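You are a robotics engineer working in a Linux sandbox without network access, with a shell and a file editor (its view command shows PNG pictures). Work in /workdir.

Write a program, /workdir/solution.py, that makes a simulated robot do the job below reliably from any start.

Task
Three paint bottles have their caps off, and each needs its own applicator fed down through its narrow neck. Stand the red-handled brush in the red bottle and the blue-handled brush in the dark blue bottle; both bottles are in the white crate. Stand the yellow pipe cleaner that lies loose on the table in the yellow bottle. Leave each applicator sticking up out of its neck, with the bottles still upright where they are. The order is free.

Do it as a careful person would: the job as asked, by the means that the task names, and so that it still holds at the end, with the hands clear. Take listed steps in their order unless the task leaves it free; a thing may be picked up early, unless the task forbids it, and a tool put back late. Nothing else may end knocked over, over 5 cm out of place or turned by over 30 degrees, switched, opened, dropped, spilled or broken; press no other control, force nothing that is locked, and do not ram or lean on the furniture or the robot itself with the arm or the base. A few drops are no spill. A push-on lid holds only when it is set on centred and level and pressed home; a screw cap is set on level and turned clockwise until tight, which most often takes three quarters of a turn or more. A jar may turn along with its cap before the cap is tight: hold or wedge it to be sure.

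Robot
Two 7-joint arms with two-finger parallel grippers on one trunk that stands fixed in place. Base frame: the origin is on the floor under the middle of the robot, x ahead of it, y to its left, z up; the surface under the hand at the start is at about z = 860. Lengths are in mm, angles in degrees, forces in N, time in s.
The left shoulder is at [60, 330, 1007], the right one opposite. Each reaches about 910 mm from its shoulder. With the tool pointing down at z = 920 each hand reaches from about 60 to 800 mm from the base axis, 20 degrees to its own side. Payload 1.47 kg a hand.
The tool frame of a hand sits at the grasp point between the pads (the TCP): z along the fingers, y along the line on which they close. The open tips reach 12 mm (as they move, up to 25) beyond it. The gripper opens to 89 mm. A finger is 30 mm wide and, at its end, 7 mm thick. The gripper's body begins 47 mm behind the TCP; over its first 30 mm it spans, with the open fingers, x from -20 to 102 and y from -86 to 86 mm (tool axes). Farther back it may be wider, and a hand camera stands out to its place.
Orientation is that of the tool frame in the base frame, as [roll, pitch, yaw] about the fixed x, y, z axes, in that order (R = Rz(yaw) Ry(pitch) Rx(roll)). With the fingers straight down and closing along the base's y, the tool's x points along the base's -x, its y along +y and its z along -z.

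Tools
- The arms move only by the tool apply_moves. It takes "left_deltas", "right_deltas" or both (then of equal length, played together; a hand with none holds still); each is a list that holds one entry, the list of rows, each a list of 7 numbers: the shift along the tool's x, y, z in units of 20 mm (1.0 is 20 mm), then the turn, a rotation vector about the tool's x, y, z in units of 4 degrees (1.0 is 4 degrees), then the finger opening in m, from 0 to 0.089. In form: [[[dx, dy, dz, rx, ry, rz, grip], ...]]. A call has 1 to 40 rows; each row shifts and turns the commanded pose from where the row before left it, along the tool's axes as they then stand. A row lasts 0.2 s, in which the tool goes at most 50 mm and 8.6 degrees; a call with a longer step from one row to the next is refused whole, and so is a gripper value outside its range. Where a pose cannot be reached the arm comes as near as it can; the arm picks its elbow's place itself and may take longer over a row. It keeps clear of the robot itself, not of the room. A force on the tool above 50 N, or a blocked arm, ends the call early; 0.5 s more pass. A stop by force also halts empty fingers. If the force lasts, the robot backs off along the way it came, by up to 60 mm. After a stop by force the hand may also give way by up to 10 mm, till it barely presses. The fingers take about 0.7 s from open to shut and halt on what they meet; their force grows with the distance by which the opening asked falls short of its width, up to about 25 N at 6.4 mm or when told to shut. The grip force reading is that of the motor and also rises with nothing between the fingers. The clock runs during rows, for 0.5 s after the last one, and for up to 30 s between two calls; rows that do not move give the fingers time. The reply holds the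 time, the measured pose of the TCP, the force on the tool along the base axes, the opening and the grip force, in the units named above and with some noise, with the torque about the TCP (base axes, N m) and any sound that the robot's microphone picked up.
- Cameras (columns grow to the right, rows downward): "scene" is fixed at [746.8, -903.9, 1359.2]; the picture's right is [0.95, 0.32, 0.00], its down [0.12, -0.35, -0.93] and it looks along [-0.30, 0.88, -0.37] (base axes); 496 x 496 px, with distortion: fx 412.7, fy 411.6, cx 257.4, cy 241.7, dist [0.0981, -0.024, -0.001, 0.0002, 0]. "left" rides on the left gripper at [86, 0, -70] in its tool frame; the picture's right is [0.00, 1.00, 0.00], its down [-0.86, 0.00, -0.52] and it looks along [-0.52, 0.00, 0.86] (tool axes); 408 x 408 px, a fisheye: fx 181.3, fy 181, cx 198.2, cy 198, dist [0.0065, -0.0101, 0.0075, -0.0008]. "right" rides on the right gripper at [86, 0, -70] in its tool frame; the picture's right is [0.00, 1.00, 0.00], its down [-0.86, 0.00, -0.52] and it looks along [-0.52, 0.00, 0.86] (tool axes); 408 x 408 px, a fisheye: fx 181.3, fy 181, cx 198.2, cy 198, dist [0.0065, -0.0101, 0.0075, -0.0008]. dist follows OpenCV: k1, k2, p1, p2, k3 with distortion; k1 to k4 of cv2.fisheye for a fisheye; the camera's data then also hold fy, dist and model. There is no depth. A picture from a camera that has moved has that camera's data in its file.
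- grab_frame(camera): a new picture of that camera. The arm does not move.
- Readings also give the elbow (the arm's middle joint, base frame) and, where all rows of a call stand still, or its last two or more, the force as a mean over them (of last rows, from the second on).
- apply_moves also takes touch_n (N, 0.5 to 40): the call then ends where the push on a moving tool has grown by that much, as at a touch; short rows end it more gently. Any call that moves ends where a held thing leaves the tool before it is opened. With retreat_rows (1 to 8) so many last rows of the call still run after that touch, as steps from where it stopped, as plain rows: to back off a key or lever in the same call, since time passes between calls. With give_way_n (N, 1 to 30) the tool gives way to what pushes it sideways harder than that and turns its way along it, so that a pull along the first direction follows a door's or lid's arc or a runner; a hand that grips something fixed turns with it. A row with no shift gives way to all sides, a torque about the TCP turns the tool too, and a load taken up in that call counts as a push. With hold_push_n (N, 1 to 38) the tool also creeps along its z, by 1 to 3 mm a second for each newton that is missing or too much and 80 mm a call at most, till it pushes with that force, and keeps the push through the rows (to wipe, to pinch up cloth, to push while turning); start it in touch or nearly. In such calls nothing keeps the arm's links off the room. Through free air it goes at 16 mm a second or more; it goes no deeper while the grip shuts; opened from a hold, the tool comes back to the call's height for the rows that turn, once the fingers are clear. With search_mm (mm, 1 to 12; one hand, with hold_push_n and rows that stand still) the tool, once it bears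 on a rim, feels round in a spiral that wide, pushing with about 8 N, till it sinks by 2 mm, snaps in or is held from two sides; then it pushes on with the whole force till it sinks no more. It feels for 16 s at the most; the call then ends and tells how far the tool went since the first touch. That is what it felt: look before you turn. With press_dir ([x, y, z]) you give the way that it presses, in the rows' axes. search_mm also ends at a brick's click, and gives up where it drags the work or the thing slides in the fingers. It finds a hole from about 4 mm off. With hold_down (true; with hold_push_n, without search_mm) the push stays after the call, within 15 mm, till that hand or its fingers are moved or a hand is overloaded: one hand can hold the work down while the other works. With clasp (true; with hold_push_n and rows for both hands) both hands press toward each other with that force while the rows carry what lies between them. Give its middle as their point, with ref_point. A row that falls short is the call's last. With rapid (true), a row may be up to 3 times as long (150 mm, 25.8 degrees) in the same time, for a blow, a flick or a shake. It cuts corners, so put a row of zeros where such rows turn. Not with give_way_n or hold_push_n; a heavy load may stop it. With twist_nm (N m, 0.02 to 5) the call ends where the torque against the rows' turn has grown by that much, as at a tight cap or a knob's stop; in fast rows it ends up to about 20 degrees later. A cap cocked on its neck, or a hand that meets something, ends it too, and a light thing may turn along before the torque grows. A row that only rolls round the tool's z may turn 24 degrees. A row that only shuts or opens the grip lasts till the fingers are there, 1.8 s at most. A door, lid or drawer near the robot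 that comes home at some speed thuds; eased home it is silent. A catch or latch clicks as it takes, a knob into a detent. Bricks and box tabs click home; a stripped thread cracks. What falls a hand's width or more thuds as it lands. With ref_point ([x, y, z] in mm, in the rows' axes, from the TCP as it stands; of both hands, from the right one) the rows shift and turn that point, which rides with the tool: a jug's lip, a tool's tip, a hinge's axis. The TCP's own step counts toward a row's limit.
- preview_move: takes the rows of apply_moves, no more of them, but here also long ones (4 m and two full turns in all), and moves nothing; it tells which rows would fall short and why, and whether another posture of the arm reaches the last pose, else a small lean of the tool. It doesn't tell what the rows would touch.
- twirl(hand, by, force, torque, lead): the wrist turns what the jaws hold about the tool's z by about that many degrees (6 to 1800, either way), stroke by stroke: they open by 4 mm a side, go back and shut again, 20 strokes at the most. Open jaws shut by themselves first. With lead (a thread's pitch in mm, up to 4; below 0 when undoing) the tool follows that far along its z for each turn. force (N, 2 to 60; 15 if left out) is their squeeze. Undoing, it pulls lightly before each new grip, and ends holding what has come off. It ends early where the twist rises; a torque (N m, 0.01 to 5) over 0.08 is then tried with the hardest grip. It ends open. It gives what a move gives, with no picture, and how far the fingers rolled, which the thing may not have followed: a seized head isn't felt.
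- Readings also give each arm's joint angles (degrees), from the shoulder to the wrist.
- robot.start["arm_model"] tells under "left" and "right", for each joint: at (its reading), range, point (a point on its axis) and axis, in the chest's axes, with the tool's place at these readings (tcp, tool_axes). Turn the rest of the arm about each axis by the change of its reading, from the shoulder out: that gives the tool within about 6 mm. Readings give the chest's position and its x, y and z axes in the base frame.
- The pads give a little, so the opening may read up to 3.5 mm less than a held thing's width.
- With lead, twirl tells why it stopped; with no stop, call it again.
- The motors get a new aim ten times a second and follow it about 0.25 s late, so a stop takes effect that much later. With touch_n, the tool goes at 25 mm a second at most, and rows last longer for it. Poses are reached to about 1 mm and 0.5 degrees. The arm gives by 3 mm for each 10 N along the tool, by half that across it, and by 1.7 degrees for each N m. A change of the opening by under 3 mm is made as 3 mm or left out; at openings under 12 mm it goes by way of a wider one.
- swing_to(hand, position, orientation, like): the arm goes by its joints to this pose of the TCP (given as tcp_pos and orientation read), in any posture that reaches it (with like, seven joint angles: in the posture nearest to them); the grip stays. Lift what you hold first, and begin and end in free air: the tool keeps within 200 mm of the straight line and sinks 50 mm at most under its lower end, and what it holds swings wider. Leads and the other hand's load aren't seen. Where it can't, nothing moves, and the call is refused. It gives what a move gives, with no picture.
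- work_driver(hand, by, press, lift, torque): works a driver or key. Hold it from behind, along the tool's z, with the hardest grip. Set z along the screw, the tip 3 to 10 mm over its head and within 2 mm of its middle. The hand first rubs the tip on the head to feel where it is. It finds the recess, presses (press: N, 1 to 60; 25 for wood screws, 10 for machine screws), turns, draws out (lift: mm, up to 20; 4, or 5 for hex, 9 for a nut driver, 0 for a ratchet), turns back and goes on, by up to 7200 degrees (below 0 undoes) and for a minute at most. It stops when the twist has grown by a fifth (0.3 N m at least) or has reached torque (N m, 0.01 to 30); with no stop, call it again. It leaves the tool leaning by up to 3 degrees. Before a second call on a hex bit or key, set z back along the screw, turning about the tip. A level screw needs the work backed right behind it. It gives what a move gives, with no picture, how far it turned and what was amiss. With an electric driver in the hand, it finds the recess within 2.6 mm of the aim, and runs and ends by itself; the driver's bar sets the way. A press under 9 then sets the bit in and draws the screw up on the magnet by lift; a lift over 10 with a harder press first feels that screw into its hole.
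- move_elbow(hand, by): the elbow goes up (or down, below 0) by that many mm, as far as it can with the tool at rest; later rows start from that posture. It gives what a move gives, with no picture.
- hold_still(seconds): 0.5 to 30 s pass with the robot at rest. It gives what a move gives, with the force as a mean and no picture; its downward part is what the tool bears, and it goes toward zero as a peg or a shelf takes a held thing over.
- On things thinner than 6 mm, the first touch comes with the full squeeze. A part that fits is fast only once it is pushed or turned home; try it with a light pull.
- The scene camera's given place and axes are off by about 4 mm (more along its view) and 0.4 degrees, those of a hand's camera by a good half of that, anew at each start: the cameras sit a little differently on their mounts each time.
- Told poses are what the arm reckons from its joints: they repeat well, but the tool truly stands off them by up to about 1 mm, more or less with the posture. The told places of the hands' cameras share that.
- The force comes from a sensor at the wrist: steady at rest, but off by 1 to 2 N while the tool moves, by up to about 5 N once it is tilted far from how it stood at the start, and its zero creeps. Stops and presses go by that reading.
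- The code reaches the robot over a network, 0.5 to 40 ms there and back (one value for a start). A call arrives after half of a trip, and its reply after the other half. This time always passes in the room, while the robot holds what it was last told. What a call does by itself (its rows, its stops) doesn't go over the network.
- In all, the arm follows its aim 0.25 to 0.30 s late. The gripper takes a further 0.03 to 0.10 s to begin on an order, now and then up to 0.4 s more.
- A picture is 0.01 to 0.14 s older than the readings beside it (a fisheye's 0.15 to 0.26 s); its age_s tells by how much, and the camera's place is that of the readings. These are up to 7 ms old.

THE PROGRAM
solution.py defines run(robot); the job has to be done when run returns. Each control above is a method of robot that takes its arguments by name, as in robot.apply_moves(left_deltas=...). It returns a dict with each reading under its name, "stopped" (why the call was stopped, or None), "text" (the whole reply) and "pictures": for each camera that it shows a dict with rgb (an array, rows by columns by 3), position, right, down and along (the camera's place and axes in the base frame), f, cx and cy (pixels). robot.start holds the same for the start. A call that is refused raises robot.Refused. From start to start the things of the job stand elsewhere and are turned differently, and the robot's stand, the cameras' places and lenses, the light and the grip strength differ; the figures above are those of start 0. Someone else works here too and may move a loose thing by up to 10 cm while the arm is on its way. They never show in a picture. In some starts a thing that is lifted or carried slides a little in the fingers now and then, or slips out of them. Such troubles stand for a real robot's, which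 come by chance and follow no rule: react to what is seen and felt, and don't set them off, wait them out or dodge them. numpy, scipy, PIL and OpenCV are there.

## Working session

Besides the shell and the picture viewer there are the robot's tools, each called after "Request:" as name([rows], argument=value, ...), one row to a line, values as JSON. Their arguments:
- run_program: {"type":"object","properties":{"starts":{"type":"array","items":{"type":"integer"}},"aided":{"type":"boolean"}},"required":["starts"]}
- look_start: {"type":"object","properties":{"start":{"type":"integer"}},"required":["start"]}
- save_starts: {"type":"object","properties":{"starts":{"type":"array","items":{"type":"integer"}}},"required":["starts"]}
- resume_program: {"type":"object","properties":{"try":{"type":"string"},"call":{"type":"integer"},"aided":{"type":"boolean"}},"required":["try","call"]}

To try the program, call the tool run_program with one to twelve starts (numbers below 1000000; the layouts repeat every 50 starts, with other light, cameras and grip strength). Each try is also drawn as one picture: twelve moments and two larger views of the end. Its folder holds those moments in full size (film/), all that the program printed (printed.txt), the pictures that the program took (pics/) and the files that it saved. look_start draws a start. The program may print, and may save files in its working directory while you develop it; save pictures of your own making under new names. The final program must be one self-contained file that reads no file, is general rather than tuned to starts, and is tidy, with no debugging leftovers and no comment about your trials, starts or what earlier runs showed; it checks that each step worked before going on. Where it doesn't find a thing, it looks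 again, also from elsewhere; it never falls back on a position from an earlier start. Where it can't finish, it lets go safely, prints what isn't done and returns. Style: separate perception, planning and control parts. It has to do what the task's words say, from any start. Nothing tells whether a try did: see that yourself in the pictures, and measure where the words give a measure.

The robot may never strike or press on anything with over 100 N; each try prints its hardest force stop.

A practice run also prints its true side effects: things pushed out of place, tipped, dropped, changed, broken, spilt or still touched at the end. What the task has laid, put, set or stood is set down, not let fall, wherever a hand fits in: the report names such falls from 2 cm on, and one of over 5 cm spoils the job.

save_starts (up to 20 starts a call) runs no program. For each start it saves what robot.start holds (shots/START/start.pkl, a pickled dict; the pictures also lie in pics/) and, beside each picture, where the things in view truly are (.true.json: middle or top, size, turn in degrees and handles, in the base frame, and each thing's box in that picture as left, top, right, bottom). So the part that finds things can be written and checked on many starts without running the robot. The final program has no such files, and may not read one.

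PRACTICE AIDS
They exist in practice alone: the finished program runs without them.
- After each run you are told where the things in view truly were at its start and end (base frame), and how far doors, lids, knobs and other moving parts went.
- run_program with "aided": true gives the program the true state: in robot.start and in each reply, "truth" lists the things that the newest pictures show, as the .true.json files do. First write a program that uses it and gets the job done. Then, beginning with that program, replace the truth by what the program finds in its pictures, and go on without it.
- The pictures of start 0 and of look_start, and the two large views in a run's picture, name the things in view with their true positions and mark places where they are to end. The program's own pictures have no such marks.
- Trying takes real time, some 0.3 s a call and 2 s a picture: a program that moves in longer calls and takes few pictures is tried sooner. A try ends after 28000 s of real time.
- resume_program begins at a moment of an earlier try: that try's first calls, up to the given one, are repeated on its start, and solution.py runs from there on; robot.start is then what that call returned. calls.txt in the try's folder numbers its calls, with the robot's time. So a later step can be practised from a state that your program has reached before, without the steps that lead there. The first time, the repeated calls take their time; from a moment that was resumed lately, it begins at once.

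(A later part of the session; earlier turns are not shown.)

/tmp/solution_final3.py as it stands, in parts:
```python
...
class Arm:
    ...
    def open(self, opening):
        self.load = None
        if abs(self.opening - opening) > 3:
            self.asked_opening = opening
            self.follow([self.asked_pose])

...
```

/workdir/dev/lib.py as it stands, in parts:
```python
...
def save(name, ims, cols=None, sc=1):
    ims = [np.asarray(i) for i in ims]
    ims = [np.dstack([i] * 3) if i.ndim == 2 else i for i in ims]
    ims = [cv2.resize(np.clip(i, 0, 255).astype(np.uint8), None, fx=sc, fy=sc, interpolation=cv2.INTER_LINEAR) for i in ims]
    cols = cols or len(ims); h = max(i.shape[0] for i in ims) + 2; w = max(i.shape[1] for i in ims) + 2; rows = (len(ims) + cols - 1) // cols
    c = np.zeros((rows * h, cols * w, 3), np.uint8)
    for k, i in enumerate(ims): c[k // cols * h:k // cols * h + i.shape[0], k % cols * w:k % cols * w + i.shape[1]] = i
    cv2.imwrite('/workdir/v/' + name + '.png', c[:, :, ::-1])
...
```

Request:
run_program(starts=[112,113,114,115,116,117,118,119,120,121,122,123])

```text
start 112: the program ran to its end; ended at 305 s after 169 calls; force stops 0; side effects: none; picture: runs/028_start112/film.png
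truly, at the start (base frame, mm): art brush middle [452.0, -25.0, 865.0], turned 172.0 degrees; paint red top [850.0, 37.0, 871.0], turned 180.0 degrees; art brush middle [298.0, 93.0, 865.0], turned -18.0 degrees; paint blue top [898.0, 74.0, 871.0], turned 180.0 degrees; pipe cleaner middle [276.0, -222.0, 855.0], turned 90.0 degrees; paint yellow top [412.0, -211.0, 864.0], turned -22.0 degrees; paint bottle middle [412.0, -211.0, 933.0], turned -22.0 degrees; scribbled scrap middle [524.0, 159.0, 860.0], turned -152.0 degrees; mixing pot middle [550.0, 295.0, 890.0], turned 180.0 degrees; paint bowl middle [593.0, -203.0, 918.0], turned 180.0 degrees; paint bowl middle [593.0, -203.0, 910.0], turned 180.0 degrees; paint bowl middle [593.0, -203.0, 903.0], turned 180.0 degrees; paint bowl middle [593.0, -203.0, 895.0], turned 180.0 degrees; paint bowl middle [593.0, -203.0, 888.0], turned 180.0 degrees; left snap tab of the clear bead box middle [538.0, -363.0, 890.0], turned to -0.0 degrees (shut 0.0, open 60.0); paint pot middle [655.0, 262.0, 890.0], turned 180.0 degrees
truly, at the end (base frame, mm): art brush middle [849.0, 38.0, 983.0], turned -7.0 degrees; paint red top [850.0, 37.0, 871.0], turned 180.0 degrees; art brush middle [895.0, 76.0, 983.0], turned -7.0 degrees; paint blue top [898.0, 74.0, 871.0], turned 180.0 degrees; pipe cleaner middle [420.0, -204.0, 992.0], turned -35.0 degrees; paint yellow top [412.0, -211.0, 864.0], turned -22.0 degrees; right snap tab of the clear bead box middle [542.0, -503.0, 890.0], turned to -0.0 degrees (shut 0.0, open 60.0); paint bottle middle [412.0, -211.0, 933.0], turned -22.0 degrees; left snap tab of the clear bead box middle [538.0, -363.0, 890.0], turned to -0.0 degrees (shut 0.0, open 60.0); clear bead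 box lid middle [595.0, -431.0, 892.0], turned to -0.0 degrees (shut 0.0, open 100.0); wooden plaque middle [560.0, 510.0, 864.0], turned 180.0 degrees; wooden bead middle [575.0, -415.0, 869.0], turned 180.0 degrees; wooden bead middle [589.0, -466.0, 869.0], turned 180.0 degrees; mixing pot middle [550.0, 295.0, 890.0], turned 180.0 degrees; wooden bead middle [598.0, -497.0, 869.0], turned 180.0 degrees; clear bead box middle [594.0, -431.0, 875.0], turned -179.0 degrees
truly, parts that move: left snap tab of the clear bead box turns from 0 (shut) to 60 (open) degrees: -0 at the start, -0 to -0 on the way, -0 at the end; right snap tab of the clear bead box turns from 0 (shut) to 60 (open) degrees: -0 at the start, -0 to -0 on the way, -0 at the end; craft glue pump slides from 0 (shut) to 13 (open) mm: -0 at the start, -0 to -0 on the way, -0 at the end; clear bead box lid turns from 0 (shut) to 100 (open) degrees: -0 at the start, -0 to -0 on the way, -0 at the end
Done: all three applicators stand in their bottles.

start 113: the program ran to its end; ended at 337 s after 193 calls; force stops 0; side effects: none; picture: runs/028_start113/film.png
truly, at the start (base frame, mm): art brush middle [312.0, 38.0, 865.0], turned 160.0 degrees; paint red top [800.0, 37.0, 871.0], turned 180.0 degrees; art brush middle [300.0, 100.0, 865.0], turned 180.0 degrees; paint blue top [848.0, 74.0, 871.0], turned 180.0 degrees; pipe cleaner middle [226.0, -222.0, 855.0], turned 90.0 degrees; paint yellow top [322.0, -68.0, 864.0], turned -85.0 degrees; paint bottle middle [322.0, -68.0, 933.0], turned -85.0 degrees; paint bowl middle [543.0, -203.0, 918.0], turned 180.0 degrees; paint bowl middle [543.0, -203.0, 910.0], turned 180.0 degrees; paint bowl middle [543.0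, -203.0, 903.0], turned 180.0 degrees; scribbled scrap middle [474.0, 159.0, 860.0], turned -152.0 degrees; paint bowl middle [543.0, -203.0, 895.0], turned 180.0 degrees; paint bowl middle [543.0, -203.0, 888.0], turned 180.0 degrees; left snap tab of the clear bead box middle [488.0, -363.0, 890.0], turned to -0.0 degrees (shut 0.0, open 60.0); mixing pot middle [500.0, 295.0, 890.0], turned 180.0 degrees; wooden bead middle [523.0, -325.0, 869.0], turned 180.0 degrees
truly, at the end (base frame, mm): art brush middle [799.0, 37.0, 983.0], turned -7.0 degrees; paint red top [800.0, 37.0, 871.0], turned 180.0 degrees; art brush middle [846.0, 76.0, 983.0], turned -5.0 degrees; paint blue top [848.0, 74.0, 871.0], turned 180.0 degrees; pipe cleaner middle [332.0, -65.0, 992.0], turned -61.0 degrees; paint yellow top [322.0, -68.0, 864.0], turned -85.0 degrees; right snap tab of the clear bead box middle [492.0, -503.0, 890.0], turned to -0.0 degrees (shut 0.0, open 60.0); left snap tab of the clear bead box middle [488.0, -363.0, 890.0], turned to -0.0 degrees (shut 0.0, open 60.0); clear bead box lid middle [545.0, -431.0, 892.0], turned to -0.0 degrees (shut 0.0, open 100.0); wooden plaque middle [510.0, 510.0, 864.0], turned 180.0 degrees; wooden bead middle [506.0, -355.0, 869.0], turned 180.0 degrees; clear bead box middle [544.0, -431.0, 875.0], turned -179.0 degrees; mixing pot middle [500.0, 295.0, 890.0], turned 180.0 degrees; wooden stirrer middle [550.0, 440.0, 861.0], turned 176.0 degrees; wooden bead middle [523.0, -325.0, 869.0], turned 180.0 degrees; wooden bead middle [570.0, -443.0, 869.0], turned 180.0 degrees
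truly, parts that move: left snap tab of the clear bead box turns from 0 (shut) to 60 (open) degrees: -0 at the start, -0 to -0 on the way, -0 at the end; right snap tab of the clear bead box turns from 0 (shut) to 60 (open) degrees: -0 at the start, -0 to -0 on the way, -0 at the end; clear bead box lid turns from 0 (shut) to 100 (open) degrees: -0 at the start, -0 to -0 on the way, -0 at the end; craft glue pump slides from 0 (shut) to 13 (open) mm: -0 at the start, -0 to -0 on the way, -0 at the end
Done: all three applicators stand in their bottles.

start 114: the program ran to its end; ended at 373 s after 213 calls; force stops 0; side effects: none; picture: runs/028_start114/film.png
truly, at the start (base frame, mm): art brush middle [405.0, 11.0, 865.0], turned -172.0 degrees; paint red top [800.0, 87.0, 871.0], turned 180.0 degrees; art brush middle [231.0, -25.0, 865.0], turned -70.0 degrees; paint blue top [848.0, 124.0, 871.0], turned 180.0 degrees; pipe cleaner middle [226.0, -172.0, 855.0], turned 90.0 degrees; paint yellow top [394.0, -211.0, 864.0], turned 46.0 degrees; paint bottle middle [394.0, -211.0, 933.0], turned 46.0 degrees; paint bowl middle [543.0, -153.0, 918.0], turned 180.0 degrees; paint bowl middle [543.0, -153.0, 910.0], turned 180.0 degrees; paint bowl middle [543.0, -153.0, 903.0], turned 180.0 degrees; paint bowl middle [543.0, -153.0, 895.0], turned 180.0 degrees; paint bowl middle [543.0, -153.0, 888.0], turned 180.0 degrees; left snap tab of the clear bead box middle [488.0, -313.0, 890.0], turned to -0.0 degrees (shut 0.0, open 60.0); scribbled scrap middle [474.0, 209.0, 860.0], turned -152.0 degrees; craft feather middle [667.0, -160.0, 931.0], turned 147.0 degrees; craft feather middle [675.0, -159.0, 937.0], turned 151.0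 degrees
truly, at the end (base frame, mm): art brush middle [801.0, 82.0, 983.0], turned 102.0 degrees; paint red top [800.0, 87.0, 871.0], turned 180.0 degrees; art brush middle [847.0, 125.0, 983.0], turned -22.0 degrees; paint blue top [848.0, 124.0, 871.0], turned 180.0 degrees; pipe cleaner middle [403.0, -207.0, 991.0], turned -57.0 degrees; paint yellow top [394.0, -211.0, 864.0], turned 46.0 degrees; right snap tab of the clear bead box middle [492.0, -453.0, 890.0], turned to -0.0 degrees (shut 0.0, open 60.0); mixing pot middle [500.0, 345.0, 890.0], turned 180.0 degrees; left snap tab of the clear bead box middle [488.0, -313.0, 890.0], turned to -0.0 degrees (shut 0.0, open 60.0); paint bottle middle [394.0, -211.0, 933.0], turned 46.0 degrees; clear bead box lid middle [545.0, -381.0, 892.0], turned to -0.0 degrees (shut 0.0, open 100.0); wooden plaque middle [510.0, 560.0, 864.0], turned 180.0 degrees; left snap tab of the frosted bead box middle [510.0, -643.0, 890.0], turned to -0.0 degrees (shut 0.0, open 60.0); wooden stirrer middle [550.0, 490.0, 861.0], turned 176.0 degrees; clear bead box middle [544.0, -381.0, 875.0], turned -179.0 degrees; wooden bead middle [572.0, -481.0, 869.0], turned 180.0 degrees
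truly, parts that move: left snap tab of the clear bead box turns from 0 (shut) to 60 (open) degrees: -0 at the start, -0 to -0 on the way, -0 at the end; right snap tab of the clear bead box turns from 0 (shut) to 60 (open) degrees: -0 at the start, -0 to -0 on the way, -0 at the end; clear bead box lid turns from 0 (shut) to 100 (open) degrees: -0 at the start, -0 to -0 on the way, -0 at the end; left snap tab of the frosted bead box turns from 0 (shut) to 60 (open) degrees: -0 at the start, -0 to -0 on the way, -0 at the end; craft glue pump slides from 0 (shut) to 13 (open) mm: -0 at the start, -0 to -0 on the way, -0 at the end
Done: all three applicators stand in their bottles.

start 115: the program ran to its end; ended at 358 s after 202 calls; force stops 0; side effects: none; picture: runs/028_start115/film.png
truly, at the start (base frame, mm): art brush middle [370.0, -29.0, 865.0], turned 176.0 degrees; paint red top [850.0, 37.0, 871.0], turned 180.0 degrees; art brush middle [425.0, 36.0, 865.0], turned 174.0 degrees; paint blue top [898.0, 74.0, 871.0], turned 180.0 degrees; pipe cleaner middle [276.0, -222.0, 855.0], turned 90.0 degrees; paint yellow top [353.0, -166.0, 864.0], turned -144.0 degrees; paint bottle middle [353.0, -166.0, 933.0], turned -144.0 degrees; paint bowl middle [593.0, -203.0, 918.0], turned 180.0 degrees; paint bowl middle [593.0, -203.0, 910.0], turned 180.0 degrees; scribbled scrap middle [524.0, 159.0, 860.0], turned -152.0 degrees; paint bowl middle [593.0, -203.0, 903.0], turned 180.0 degrees; left snap tab of the clear bead box middle [538.0, -363.0, 890.0], turned to -0.0 degrees (shut 0.0, open 60.0); paint bowl middle [593.0, -203.0, 895.0], turned 180.0 degrees; paint bowl middle [593.0, -203.0, 888.0], turned 180.0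 degrees; mixing pot middle [550.0, 295.0, 890.0], turned 180.0 degrees; clear bead box lid middle [595.0, -431.0, 892.0], turned to -0.0 degrees (shut 0.0, open 100.0)
truly, at the end (base frame, mm): art brush middle [848.0, 36.0, 983.0], turned 10.0 degrees; paint red top [850.0, 37.0, 871.0], turned 180.0 degrees; art brush middle [897.0, 75.0, 983.0], turned -31.0 degrees; paint blue top [898.0, 74.0, 871.0], turned 180.0 degrees; pipe cleaner middle [350.0, -157.0, 990.0], turned 28.0 degrees; paint yellow top [353.0, -166.0, 864.0], turned -144.0 degrees; right snap tab of the clear bead box middle [542.0, -503.0, 890.0], turned to -0.0 degrees (shut 0.0, open 60.0); left snap tab of the clear bead box middle [538.0, -363.0, 890.0], turned to -0.0 degrees (shut 0.0, open 60.0); rubber stamp middle [540.0, 630.0, 899.0], turned -102.0 degrees; wooden plaque middle [560.0, 510.0, 864.0], turned 180.0 degrees; clear bead box lid middle [595.0, -431.0, 892.0], turned to -0.0 degrees (shut 0.0, open 100.0); paint bottle middle [353.0, -166.0, 933.0], turned -144.0 degrees; wooden bead middle [575.0, -415.0, 869.0], turned 180.0 degrees; wooden bead middle [589.0, -466.0, 869.0], turned 180.0 degrees; mixing pot middle [550.0, 295.0, 890.0], turned 180.0 degrees; wooden bead middle [598.0, -497.0, 869.0], turned 180.0 degrees
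truly, parts that move: left snap tab of the clear bead box turns from 0 (shut) to 60 (open) degrees: -0 at the start, -0 to -0 on the way, -0 at the end; clear bead box lid turns from 0 (shut) to 100 (open) degrees: -0 at the start, -0 to -0 on the way, -0 at the end; right snap tab of the clear bead box turns from 0 (shut) to 60 (open) degrees: -0 at the start, -0 to -0 on the way, -0 at the end; craft glue pump slides from 0 (shut) to 13 (open) mm: -0 at the start, -0 to -0 on the way, -0 at the end
Setback: the blue brush slipped out of the right hand.
Done: all three applicators stand in their bottles.

start 116: the program ran to its end; ended at 529 s after 300 calls; force stops 0; side effects: none; picture: runs/028_start116/film.png
truly, at the start (base frame, mm): art brush middle [310.0, -42.0, 865.0], turned 166.0 degrees; paint red top [850.0, 87.0, 871.0], turned 180.0 degrees; art brush middle [323.0, 195.0, 865.0], turned -32.0 degrees; paint blue top [898.0, 124.0, 871.0], turned 180.0 degrees; pipe cleaner middle [276.0, -172.0, 855.0], turned 90.0 degrees; paint yellow top [305.0, -119.0, 864.0], turned 3.0 degrees; paint bottle middle [305.0, -119.0, 933.0], turned 3.0 degrees; scribbled scrap middle [524.0, 209.0, 860.0], turned -152.0 degrees; paint bowl middle [593.0, -153.0, 918.0], turned 180.0 degrees; left snap tab of the clear bead box middle [538.0, -313.0, 890.0], turned to -0.0 degrees (shut 0.0, open 60.0); paint bowl middle [593.0, -153.0, 910.0], turned 180.0 degrees; paint bowl middle [593.0, -153.0, 903.0], turned 180.0 degrees; paint bowl middle [593.0, -153.0, 895.0], turned 180.0 degrees; paint bowl middle [593.0, -153.0, 888.0], turned 180.0 degrees; mixing pot middle [550.0, 345.0, 890.0], turned 180.0 degrees; clear bead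 box lid middle [595.0, -381.0, 892.0], turned to -0.0 degrees (shut 0.0, open 100.0)
truly, at the end (base frame, mm): art brush middle [848.0, 86.0, 983.0], turned 9.0 degrees; paint red top [850.0, 87.0, 871.0], turned 180.0 degrees; art brush middle [897.0, 124.0, 983.0], turned 2.0 degrees; paint blue top [898.0, 124.0, 871.0], turned 180.0 degrees; pipe cleaner middle [298.0, -126.0, 992.0], turned 135.0 degrees; paint yellow top [305.0, -119.0, 864.0], turned 3.0 degrees; right snap tab of the clear bead box middle [542.0, -453.0, 890.0], turned to -0.0 degrees (shut 0.0, open 60.0); mixing pot middle [550.0, 345.0, 890.0], turned 180.0 degrees; left snap tab of the clear bead box middle [538.0, -313.0, 890.0], turned to -0.0 degrees (shut 0.0, open 60.0); clear bead box lid middle [595.0, -381.0, 892.0], turned to -0.0 degrees (shut 0.0, open 100.0); wooden plaque middle [560.0, 560.0, 864.0], turned 180.0 degrees; left snap tab of the frosted bead box middle [560.0, -643.0, 890.0], turned to -0.0 degrees (shut 0.0, open 60.0); wooden bead middle [575.0, -365.0, 869.0], turned 180.0 degrees; wooden bead middle [598.0, -447.0, 869.0], turned 180.0 degrees; rubber stamp middle [540.0, 680.0, 899.0], turned -102.0 degrees; wooden stirrer middle [600.0, 490.0, 861.0], turned 176.0 degrees
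truly, parts that move: left snap tab of the clear bead box turns from 0 (shut) to 60 (open) degrees: -0 at the start, -0 to -0 on the way, -0 at the end; clear bead box lid turns from 0 (shut) to 100 (open) degrees: -0 at the start, -0 to -0 on the way, -0 at the end; right snap tab of the clear bead box turns from 0 (shut) to 60 (open) degrees: -0 at the start, -0 to -0 on the way, -0 at the end; left snap tab of the frosted bead box turns from 0 (shut) to 60 (open) degrees: -0 at the start, -0 to -0 on the way, -0 at the end; craft glue pump slides from 0 (shut) to 13 (open) mm: -0 at the start, -0 to -0 on the way, -0 at the end
Setback: the blue brush slipped out of the right hand.
Setback: the blue brush slipped out of the right hand.
Done: all three applicators stand in their bottles.

start 117: the program ran to its end; ended at 301 s after 178 calls; force stops 0; side effects: none; picture: runs/028_start117/film.png
truly, at the start (base frame, mm): art brush middle [333.0, 3.0, 865.0], turned -160.0 degrees; paint red top [800.0, 37.0, 871.0], turned 180.0 degrees; art brush middle [186.0, 60.0, 865.0], turned 90.0 degrees; pipe cleaner middle [226.0, -222.0, 855.0], turned 90.0 degrees; paint yellow top [354.0, -102.0, 864.0], turned -135.0 degrees; paint bowl middle [543.0, -203.0, 918.0], turned 180.0 degrees; paint bowl middle [543.0, -203.0, 910.0], turned 180.0 degrees; paint bowl middle [543.0, -203.0, 903.0], turned 180.0 degrees; left snap tab of the clear bead box middle [488.0, -363.0, 890.0], turned to -0.0 degrees (shut 0.0, open 60.0); paint bowl middle [543.0, -203.0, 895.0], turned 180.0 degrees; paint bottle middle [354.0, -102.0, 933.0], turned -135.0 degrees; paint bowl middle [543.0, -203.0, 888.0], turned 180.0 degrees; scribbled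 scrap middle [474.0, 159.0, 860.0], turned -152.0 degrees; wooden bead middle [545.0, -312.0, 869.0], turned 180.0 degrees; clear bead box lid middle [545.0, -431.0, 892.0], turned to -0.0 degrees (shut 0.0, open 100.0); mixing pot middle [500.0, 295.0, 890.0], turned 180.0 degrees
truly, at the end (base frame, mm): art brush middle [798.0, 36.0, 983.0], turned -9.0 degrees; paint red top [800.0, 37.0, 871.0], turned 180.0 degrees; art brush middle [847.0, 75.0, 983.0], turned -2.0 degrees; pipe cleaner middle [362.0, -95.0, 993.0], turned -43.0 degrees; paint yellow top [354.0, -102.0, 864.0], turned -135.0 degrees; right snap tab of the clear bead box middle [492.0, -503.0, 890.0], turned to -0.0 degrees (shut 0.0, open 60.0); left snap tab of the clear bead box middle [488.0, -363.0, 890.0], turned to -0.0 degrees (shut 0.0, open 60.0); clear bead box lid middle [545.0, -431.0, 892.0], turned to -0.0 degrees (shut 0.0, open 100.0); wooden plaque middle [510.0, 510.0, 864.0], turned 180.0 degrees; wooden bead middle [548.0, -497.0, 869.0], turned 180.0 degrees; clear bead box middle [544.0, -431.0, 875.0], turned -179.0 degrees; mixing pot middle [500.0, 295.0, 890.0], turned 180.0 degrees; wooden bead middle [555.0, -409.0, 869.0], turned 180.0 degrees; wooden stirrer middle [550.0, 440.0, 861.0], turned 176.0 degrees; wooden bead middle [570.0, -443.0, 869.0], turned 180.0 degrees; wooden bead middle [574.0, -487.0, 869.0], turned 180.0 degrees
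truly, parts that move: left snap tab of the clear bead box turns from 0 (shut) to 60 (open) degrees: -0 at the start, -0 to -0 on the way, -0 at the end; clear bead box lid turns from 0 (shut) to 100 (open) degrees: -0 at the start, -0 to -0 on the way, -0 at the end; right snap tab of the clear bead box turns from 0 (shut) to 60 (open) degrees: -0 at the start, -0 to -0 on the way, -0 at the end; craft glue pump slides from 0 (shut) to 13 (open) mm: -0 at the start, -0 to -0 on the way, -0 at the end; left snap tab of the frosted bead box turns from 0 (shut) to 60 (open) degrees: -0 at the start, -0 to -0 on the way, -0 at the end
Done: all three applicators stand in their bottles.

start 118: the program ran to its end; ended at 331 s after 193 calls; force stops 0; side effects: none; picture: runs/028_start118/film.png
truly, at the start (base frame, mm): art brush middle [269.0, -17.0, 865.0], turned 16.0 degrees; paint red top [800.0, -13.0, 871.0], turned 180.0 degrees; art brush middle [300.0, 50.0, 865.0], turned 180.0 degrees; paint blue top [848.0, 24.0, 871.0], turned 180.0 degrees; pipe cleaner middle [226.0, -272.0, 855.0], turned 90.0 degrees; paint yellow top [355.0, -138.0, 864.0], turned -125.0 degrees; paint bottle middle [355.0, -138.0, 933.0], turned -125.0 degrees; paint bowl middle [543.0, -253.0, 918.0], turned 180.0 degrees; paint bowl middle [543.0, -253.0, 910.0], turned 180.0 degrees; paint bowl middle [543.0, -253.0, 903.0], turned 180.0 degrees; paint bowl middle [543.0, -253.0, 895.0], turned 180.0 degrees; scribbled scrap middle [474.0, 109.0, 860.0], turned -152.0 degrees; left snap tab of the clear bead box middle [488.0, -413.0, 890.0], turned to -0.0 degrees (shut 0.0, open 60.0); paint bowl middle [543.0, -253.0, 888.0], turned 180.0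 degrees; mixing pot middle [500.0, 245.0, 890.0], turned 180.0 degrees; craft feather middle [667.0, -260.0, 931.0], turned 147.0 degrees
truly, at the end (base frame, mm): art brush middle [798.0, -13.0, 983.0], turned -29.0 degrees; paint red top [799.0, -13.0, 871.0], turned 180.0 degrees; art brush middle [847.0, 25.0, 983.0], turned -2.0 degrees; paint blue top [848.0, 24.0, 871.0], turned 180.0 degrees; pipe cleaner middle [354.0, -128.0, 990.0], turned 14.0 degrees; paint yellow top [355.0, -138.0, 864.0], turned -125.0 degrees; left snap tab of the clear bead box middle [488.0, -413.0, 890.0], turned to -0.0 degrees (shut 0.0, open 60.0); right snap tab of the clear bead box middle [492.0, -553.0, 890.0], turned to -0.0 degrees (shut 0.0, open 60.0); rubber stamp middle [490.0, 580.0, 899.0], turned -102.0 degrees; clear bead box lid middle [545.0, -481.0, 892.0], turned to -0.0 degrees (shut 0.0, open 100.0); wooden plaque middle [510.0, 460.0, 864.0], turned 180.0 degrees; wooden bead middle [539.0, -516.0, 869.0], turned 180.0 degrees; clear bead box middle [544.0, -481.0, 875.0], turned -179.0 degrees; wooden bead middle [548.0, -547.0, 869.0], turned 180.0 degrees; wooden bead middle [570.0, -493.0, 869.0], turned 180.0 degrees; wooden bead middle [572.0, -448.0, 869.0], turned 180.0 degrees
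truly, parts that move: left snap tab of the clear bead box turns from 0 (shut) to 60 (open) degrees: -0 at the start, -0 to -0 on the way, -0 at the end; right snap tab of the clear bead box turns from 0 (shut) to 60 (open) degrees: -0 at the start, -0 to -0 on the way, -0 at the end; clear bead box lid turns from 0 (shut) to 100 (open) degrees: -0 at the start, -0 to -0 on the way, -0 at the end; craft glue pump slides from 0 (shut) to 13 (open) mm: -0 at the start, -0 to -0 on the way, -0 at the end
Done: all three applicators stand in their bottles.

start 119: the program ran to its end; ended at 340 s after 194 calls; force stops 0; side effects: none; picture: runs/028_start119/film.png
truly, at the start (base frame, mm): art brush middle [252.0, -74.0, 865.0], turned 146.0 degrees; paint red top [800.0, 37.0, 871.0], turned 180.0 degrees; art brush middle [234.0, 114.0, 865.0], turned -40.0 degrees; paint blue top [848.0, 74.0, 871.0], turned 180.0 degrees; pipe cleaner middle [226.0, -222.0, 855.0], turned 90.0 degrees; paint yellow top [448.0, -243.0, 864.0], turned -17.0 degrees; paint bottle middle [448.0, -243.0, 933.0], turned -17.0 degrees; paint bowl middle [543.0, -203.0, 918.0], turned 180.0 degrees; paint bowl middle [543.0, -203.0, 910.0], turned 180.0 degrees; paint bowl middle [543.0, -203.0, 903.0], turned 180.0 degrees; paint bowl middle [543.0, -203.0, 895.0], turned 180.0 degrees; left snap tab of the clear bead box middle [488.0, -363.0, 890.0], turned to -0.0 degrees (shut 0.0, open 60.0); paint bowl middle [543.0, -203.0, 888.0], turned 180.0 degrees; craft feather middle [667.0, -210.0, 931.0], turned 147.0 degrees; clear bead box lid middle [545.0, -431.0, 892.0], turned to -0.0 degrees (shut 0.0, open 100.0); scribbled scrap middle [474.0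, 159.0, 860.0], turned -152.0 degrees
truly, at the end (base frame, mm): art brush middle [799.0, 37.0, 983.0], turned -18.0 degrees; paint red top [800.0, 37.0, 871.0], turned 180.0 degrees; art brush middle [847.0, 75.0, 983.0], turned -12.0 degrees; paint blue top [848.0, 74.0, 871.0], turned 180.0 degrees; pipe cleaner middle [459.0, -245.0, 993.0], turned -83.0 degrees; paint yellow top [448.0, -243.0, 864.0], turned -17.0 degrees; right snap tab of the clear bead box middle [492.0, -503.0, 890.0], turned to -0.0 degrees (shut 0.0, open 60.0); left snap tab of the clear bead box middle [488.0, -363.0, 890.0], turned to -0.0 degrees (shut 0.0, open 60.0); paint bottle middle [448.0, -243.0, 933.0], turned -17.0 degrees; clear bead box lid middle [545.0, -431.0, 892.0], turned to -0.0 degrees (shut 0.0, open 100.0); wooden plaque middle [510.0, 510.0, 864.0], turned 180.0 degrees; wooden bead middle [548.0, -497.0, 869.0], turned 180.0 degrees; clear bead box middle [544.0, -431.0, 875.0], turned -179.0 degrees; mixing pot middle [500.0, 295.0, 890.0], turned 180.0 degrees; wooden stirrer middle [550.0, 440.0, 861.0], turned 176.0 degrees; wooden bead middle [570.0, -443.0, 869.0], turned 180.0 degrees
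truly, parts that move: left snap tab of the clear bead box turns from 0 (shut) to 60 (open) degrees: -0 at the start, -0 to -0 on the way, -0 at the end; clear bead box lid turns from 0 (shut) to 100 (open) degrees: -0 at the start, -0 to -0 on the way, -0 at the end; right snap tab of the clear bead box turns from 0 (shut) to 60 (open) degrees: -0 at the start, -0 to -0 on the way, -0 at the end; craft glue pump slides from 0 (shut) to 13 (open) mm: -0 at the start, -0 to -0 on the way, -0 at the end
Done: all three applicators stand in their bottles.

start 120: the program ran to its end; ended at 343 s after 207 calls; force stops 0; side effects: none; picture: runs/028_start120/film.png
truly, at the start (base frame, mm): art brush middle [421.0, -104.0, 865.0], turned -157.0 degrees; paint red top [800.0, -13.0, 871.0], turned 180.0 degrees; art brush middle [285.0, 85.0, 865.0], turned -51.0 degrees; paint blue top [848.0, 24.0, 871.0], turned -180.0 degrees; pipe cleaner middle [226.0, -272.0, 855.0], turned 90.0 degrees; paint yellow top [431.0, -205.0, 864.0], turned 9.0 degrees; paint bottle middle [431.0, -205.0, 933.0], turned 9.0 degrees; scribbled scrap middle [474.0, 109.0, 860.0], turned -152.0 degrees; paint bowl middle [543.0, -253.0, 918.0], turned -180.0 degrees; mixing pot middle [500.0, 245.0, 890.0], turned 180.0 degrees; paint bowl middle [543.0, -253.0, 910.0], turned -180.0 degrees; paint bowl middle [543.0, -253.0, 903.0], turned -180.0 degrees; paint bowl middle [543.0, -253.0, 895.0], turned -180.0 degrees; paint bowl middle [543.0, -253.0, 888.0], turned -180.0 degrees; paint pot middle [605.0, 212.0, 890.0], turned 180.0 degrees; foil dish middle [624.0, 37.0, 872.0], turned -180.0 degrees
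truly, at the end (base frame, mm): art brush middle [798.0, -14.0, 983.0], turned 1.0 degrees; paint red top [799.0, -13.0, 871.0], turned 180.0 degrees; art brush middle [845.0, 23.0, 983.0], turned 7.0 degrees; paint blue top [848.0, 24.0, 871.0], turned -180.0 degrees; pipe cleaner middle [440.0, -209.0, 992.0], turned -105.0 degrees; paint yellow top [431.0, -205.0, 864.0], turned 9.0 degrees; left snap tab of the clear bead box middle [488.0, -412.0, 890.0], turned to -0.0 degrees (shut 0.0, open 60.0); right snap tab of the clear bead box middle [492.0, -552.0, 890.0], turned to -0.0 degrees (shut 0.0, open 60.0); rubber stamp middle [490.0, 580.0, 899.0], turned -102.0 degrees; clear bead box lid middle [545.0, -481.0, 892.0], turned to -0.0 degrees (shut 0.0, open 100.0); wooden plaque middle [510.0, 460.0, 864.0], turned -180.0 degrees; wooden bead middle [526.0, -464.0, 869.0], turned 180.0 degrees; wooden bead middle [539.0, -516.0, 869.0], turned 180.0 degrees; clear bead box middle [545.0, -481.0, 875.0], turned -178.0 degrees; paint bottle middle [431.0, -205.0, 933.0], turned 9.0 degrees; wooden bead middle [555.0, -459.0, 869.0], turned 180.0 degrees
truly, parts that move: left snap tab of the clear bead box turns from 0 (shut) to 60 (open) degrees: -0 at the start, -0 to -0 on the way, -0 at the end; right snap tab of the clear bead box turns from 0 (shut) to 60 (open) degrees: -0 at the start, -0 to -0 on the way, -0 at the end; clear bead box lid turns from 0 (shut) to 100 (open) degrees: -0 at the start, -0 to -0 on the way, -0 at the end; craft glue pump slides from 0 (shut) to 13 (open) mm: -0 at the start, -0 to -0 on the way, -0 at the end
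Done: all three applicators stand in their bottles.

start 121: the program ran to its end; ended at 288 s after 165 calls; force stops 0; side effects: none; picture: runs/028_start121/film.png
truly, at the start (base frame, mm): art brush middle [277.0, -115.0, 865.0], turned 144.0 degrees; paint red top [800.0, -13.0, 871.0], turned 180.0 degrees; art brush middle [253.0, 4.0, 865.0], turned -173.0 degrees; paint blue top [848.0, 24.0, 871.0], turned -180.0 degrees; pipe cleaner middle [226.0, -272.0, 855.0], turned 90.0 degrees; paint yellow top [492.0, -106.0, 864.0], turned -171.0 degrees; scribbled scrap middle [474.0, 109.0, 860.0], turned -152.0 degrees; mixing pot middle [500.0, 245.0, 890.0], turned 180.0 degrees; paint bottle middle [492.0, -106.0, 933.0], turned -171.0 degrees; paint pot middle [605.0, 212.0, 890.0], turned 180.0 degrees; paint bowl middle [543.0, -253.0, 918.0], turned -180.0 degrees; foil dish middle [624.0, 37.0, 872.0], turned -180.0 degrees; paint bowl middle [543.0, -253.0, 910.0], turned -180.0 degrees; paint bowl middle [543.0, -253.0, 903.0], turned -180.0 degrees; paint bowl middle [543.0, -253.0, 895.0], turned -180.0 degrees; paint bowl middle [543.0, -253.0, 888.0], turned -180.0 degrees
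truly, at the end (base frame, mm): art brush middle [799.0, -13.0, 983.0], turned -13.0 degrees; paint red top [799.0, -13.0, 871.0], turned 180.0 degrees; art brush middle [847.0, 24.0, 983.0], turned -10.0 degrees; paint blue top [848.0, 24.0, 871.0], turned -180.0 degrees; pipe cleaner middle [500.0, -99.0, 992.0], turned -34.0 degrees; paint yellow top [492.0, -106.0, 864.0], turned -171.0 degrees; left snap tab of the clear bead box middle [488.0, -412.0, 890.0], turned to -0.0 degrees (shut 0.0, open 60.0); right snap tab of the clear bead box middle [492.0, -552.0, 890.0], turned to -0.0 degrees (shut 0.0, open 60.0); rubber stamp middle [490.0, 580.0, 899.0], turned -102.0 degrees; clear bead box lid middle [545.0, -481.0, 892.0], turned to -0.0 degrees (shut 0.0, open 100.0); wooden plaque middle [510.0, 460.0, 864.0], turned -180.0 degrees; wooden bead middle [526.0, -464.0, 869.0], turned 180.0 degrees; wooden bead middle [539.0, -516.0, 869.0], turned 180.0 degrees; clear bead box middle [545.0, -481.0, 875.0], turned -178.0 degrees; wooden bead middle [555.0, -459.0, 869.0], turned 180.0 degrees; wooden bead middle [548.0, -547.0, 869.0], turned 180.0 degrees
truly, parts that move: left snap tab of the clear bead box turns from 0 (shut) to 60 (open) degrees: -0 at the start, -0 to -0 on the way, -0 at the end; right snap tab of the clear bead box turns from 0 (shut) to 60 (open) degrees: -0 at the start, -0 to -0 on the way, -0 at the end; clear bead box lid turns from 0 (shut) to 100 (open) degrees: -0 at the start, -0 to -0 on the way, -0 at the end; craft glue pump slides from 0 (shut) to 13 (open) mm: -0 at the start, -0 to -0 on the way, -0 at the end
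Done: all three applicators stand in their bottles.

start 122: the program ran to its end; ended at 294 s after 166 calls; force stops 0; side effects: none; picture: runs/028_start122/film.png
truly, at the start (base frame, mm): art brush middle [247.0, -84.0, 865.0], turned 40.0 degrees; paint red top [800.0, 37.0, 871.0], turned 180.0 degrees; art brush middle [353.0, 91.0, 865.0], turned -10.0 degrees; paint blue top [848.0, 74.0, 871.0], turned 180.0 degrees; pipe cleaner middle [226.0, -222.0, 855.0], turned 90.0 degrees; paint yellow top [426.0, -236.0, 864.0], turned 22.0 degrees; paint bottle middle [426.0, -236.0, 933.0], turned 22.0 degrees; paint bowl middle [543.0, -203.0, 918.0], turned 180.0 degrees; left snap tab of the clear bead box middle [488.0, -363.0, 890.0], turned to -0.0 degrees (shut 0.0, open 60.0); paint bowl middle [543.0, -203.0, 910.0], turned 180.0 degrees; paint bowl middle [543.0, -203.0, 903.0], turned 180.0 degrees; paint bowl middle [543.0, -203.0, 895.0], turned 180.0 degrees; paint bowl middle [543.0, -203.0, 888.0], turned 180.0 degrees; clear bead box lid middle [545.0, -431.0, 892.0], turned to -0.0 degrees (shut 0.0, open 100.0); clear bead box middle [544.0, -431.0, 875.0], turned -179.0 degrees; craft feather middle [667.0, -210.0, 931.0], turned 147.0 degrees
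truly, at the end (base frame, mm): art brush middle [799.0, 37.0, 983.0], turned -10.0 degrees; paint red top [800.0, 37.0, 871.0], turned 180.0 degrees; art brush middle [847.0, 74.0, 983.0], turned -6.0 degrees; paint blue top [848.0, 74.0, 871.0], turned 180.0 degrees; pipe cleaner middle [433.0, -229.0, 991.0], turned -33.0 degrees; paint yellow top [426.0, -236.0, 864.0], turned 22.0 degrees; right snap tab of the clear bead box middle [492.0, -503.0, 890.0], turned to -0.0 degrees (shut 0.0, open 60.0); left snap tab of the clear bead box middle [488.0, -363.0, 890.0], turned to -0.0 degrees (shut 0.0, open 60.0); paint bottle middle [426.0, -236.0, 933.0], turned 22.0 degrees; clear bead box lid middle [545.0, -431.0, 892.0], turned to -0.0 degrees (shut 0.0, open 100.0); wooden plaque middle [510.0, 510.0, 864.0], turned 180.0 degrees; wooden bead middle [548.0, -497.0, 869.0], turned 180.0 degrees; clear bead box middle [544.0, -431.0, 875.0], turned -179.0 degrees; mixing pot middle [500.0, 295.0, 890.0], turned 180.0 degrees; wooden stirrer middle [550.0, 440.0, 861.0], turned 176.0 degrees; wooden bead middle [570.0, -443.0, 869.0], turned 180.0 degrees
truly, parts that move: left snap tab of the clear bead box turns from 0 (shut) to 60 (open) degrees: -0 at the start, -0 to -0 on the way, -0 at the end; clear bead box lid turns from 0 (shut) to 100 (open) degrees: -0 at the start, -0 to -0 on the way, -0 at the end; right snap tab of the clear bead box turns from 0 (shut) to 60 (open) degrees: -0 at the start, -0 to -0 on the way, -0 at the end; craft glue pump slides from 0 (shut) to 13 (open) mm: -0 at the start, -0 to -0 on the way, -0 at the end
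Done: all three applicators stand in their bottles.

start 123: the program ran to its end; ended at 278 s after 165 calls; force stops 0; side effects: none; picture: runs/028_start123/film.png
truly, at the start (base frame, mm): art brush middle [457.0, -51.0, 865.0], turned -4.0 degrees; paint red top [800.0, 37.0, 871.0], turned 180.0 degrees; art brush middle [273.0, 96.0, 865.0], turned 109.0 degrees; paint blue top [848.0, 74.0, 871.0], turned 180.0 degrees; pipe cleaner middle [226.0, -222.0, 855.0], turned 90.0 degrees; paint yellow top [437.0, 63.0, 864.0], turned -63.0 degrees; paint bottle middle [437.0, 63.0, 933.0], turned -63.0 degrees; paint bowl middle [543.0, -203.0, 918.0], turned 180.0 degrees; paint bowl middle [543.0, -203.0, 910.0], turned 180.0 degrees; paint bowl middle [543.0, -203.0, 903.0], turned 180.0 degrees; paint bowl middle [543.0, -203.0, 895.0], turned 180.0 degrees; paint bowl middle [543.0, -203.0, 888.0], turned 180.0 degrees; left snap tab of the clear bead box middle [488.0, -363.0, 890.0], turned to -0.0 degrees (shut 0.0, open 60.0); scribbled scrap middle [474.0, 159.0, 860.0], turned -152.0 degrees; mixing pot middle [500.0, 295.0, 890.0], turned 180.0 degrees; craft feather middle [675.0, -209.0, 937.0], turned 151.0 degrees
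truly, at the end (base frame, mm): art brush middle [798.0, 36.0, 983.0], turned -6.0 degrees; paint red top [800.0, 37.0, 871.0], turned 180.0 degrees; art brush middle [847.0, 74.0, 983.0], turned -9.0 degrees; paint blue top [848.0, 74.0, 871.0], turned 180.0 degrees; pipe cleaner middle [435.0, 73.0, 992.0], turned 32.0 degrees; paint yellow top [437.0, 63.0, 864.0], turned -63.0 degrees; right snap tab of the clear bead box middle [492.0, -503.0, 890.0], turned to -0.0 degrees (shut 0.0, open 60.0); left snap tab of the clear bead box middle [488.0, -363.0, 890.0], turned to -0.0 degrees (shut 0.0, open 60.0); clear bead box lid middle [545.0, -431.0, 892.0], turned to -0.0 degrees (shut 0.0, open 100.0); wooden plaque middle [510.0, 510.0, 864.0], turned 180.0 degrees; rubber stamp middle [490.0, 630.0, 899.0], turned -102.0 degrees; wooden bead middle [548.0, -497.0, 869.0], turned 180.0 degrees; clear bead box middle [544.0, -431.0, 875.0], turned -179.0 degrees; mixing pot middle [500.0, 295.0, 890.0], turned 180.0 degrees; wooden stirrer middle [550.0, 440.0, 861.0], turned 176.0 degrees; wooden bead middle [570.0, -443.0, 869.0], turned 180.0 degrees
truly, parts that move: left snap tab of the clear bead box turns from 0 (shut) to 60 (open) degrees: -0 at the start, -0 to -0 on the way, -0 at the end; right snap tab of the clear bead box turns from 0 (shut) to 60 (open) degrees: -0 at the start, -0 to -0 on the way, -0 at the end; craft glue pump slides from 0 (shut) to 13 (open) mm: -0 at the start, -0 to -0 on the way, -0 at the end; clear bead box lid turns from 0 (shut) to 100 (open) degrees: -0 at the start, -0 to -0 on the way, -0 at the end
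Done: all three applicators stand in their bottles.
```

```bash
cd /workdir && cat > dev/ends.py <<'E'
import sys,glob
from PIL import Image, ImageDraw
ds=sorted(glob.glob(f'/workdir/runs/{sys.argv[1]}_*'))
W,H=400,400; cols=4
im=Image.new('RGB',(W*cols,H*((len(ds)+cols-1)//cols)))
for i,d in enumerate(ds):
    f=sorted(glob.glob(d+'/film/*.png'))[-1]
    p=Image.open(f).convert('RGB').crop((120,0,520,400))
    ImageDraw.Draw(p).text((4,4),d.split('start')[-1],fill=(255,0,255))
    im.paste(p,(W*(i%cols),H*(i//cols)))
im.save('/workdir/v/ends_%s.png'%sys.argv[1])
E
python3 dev/ends.py 028; ls runs/028_start116 runs/028_start116/film; head -5 runs/028_start116/calls.txt
```

```text
runs/028_start116:
calls.txt
film
film.png
pics
printed.txt
solution.py

runs/028_start116/film:
00_0s.png
01_35s.png
02_51s.png
03_79s.png
04_111s.png
05_143s.png
06_192s.png
07_230s.png
08_297s.png
09_375s.png
10_442s.png
11_529s.png
1 4.1 s swing_to
2 4.1 s grab_frame
3 7.5 s swing_to
4 7.5 s grab_frame
5 8.9 s swing_to
```

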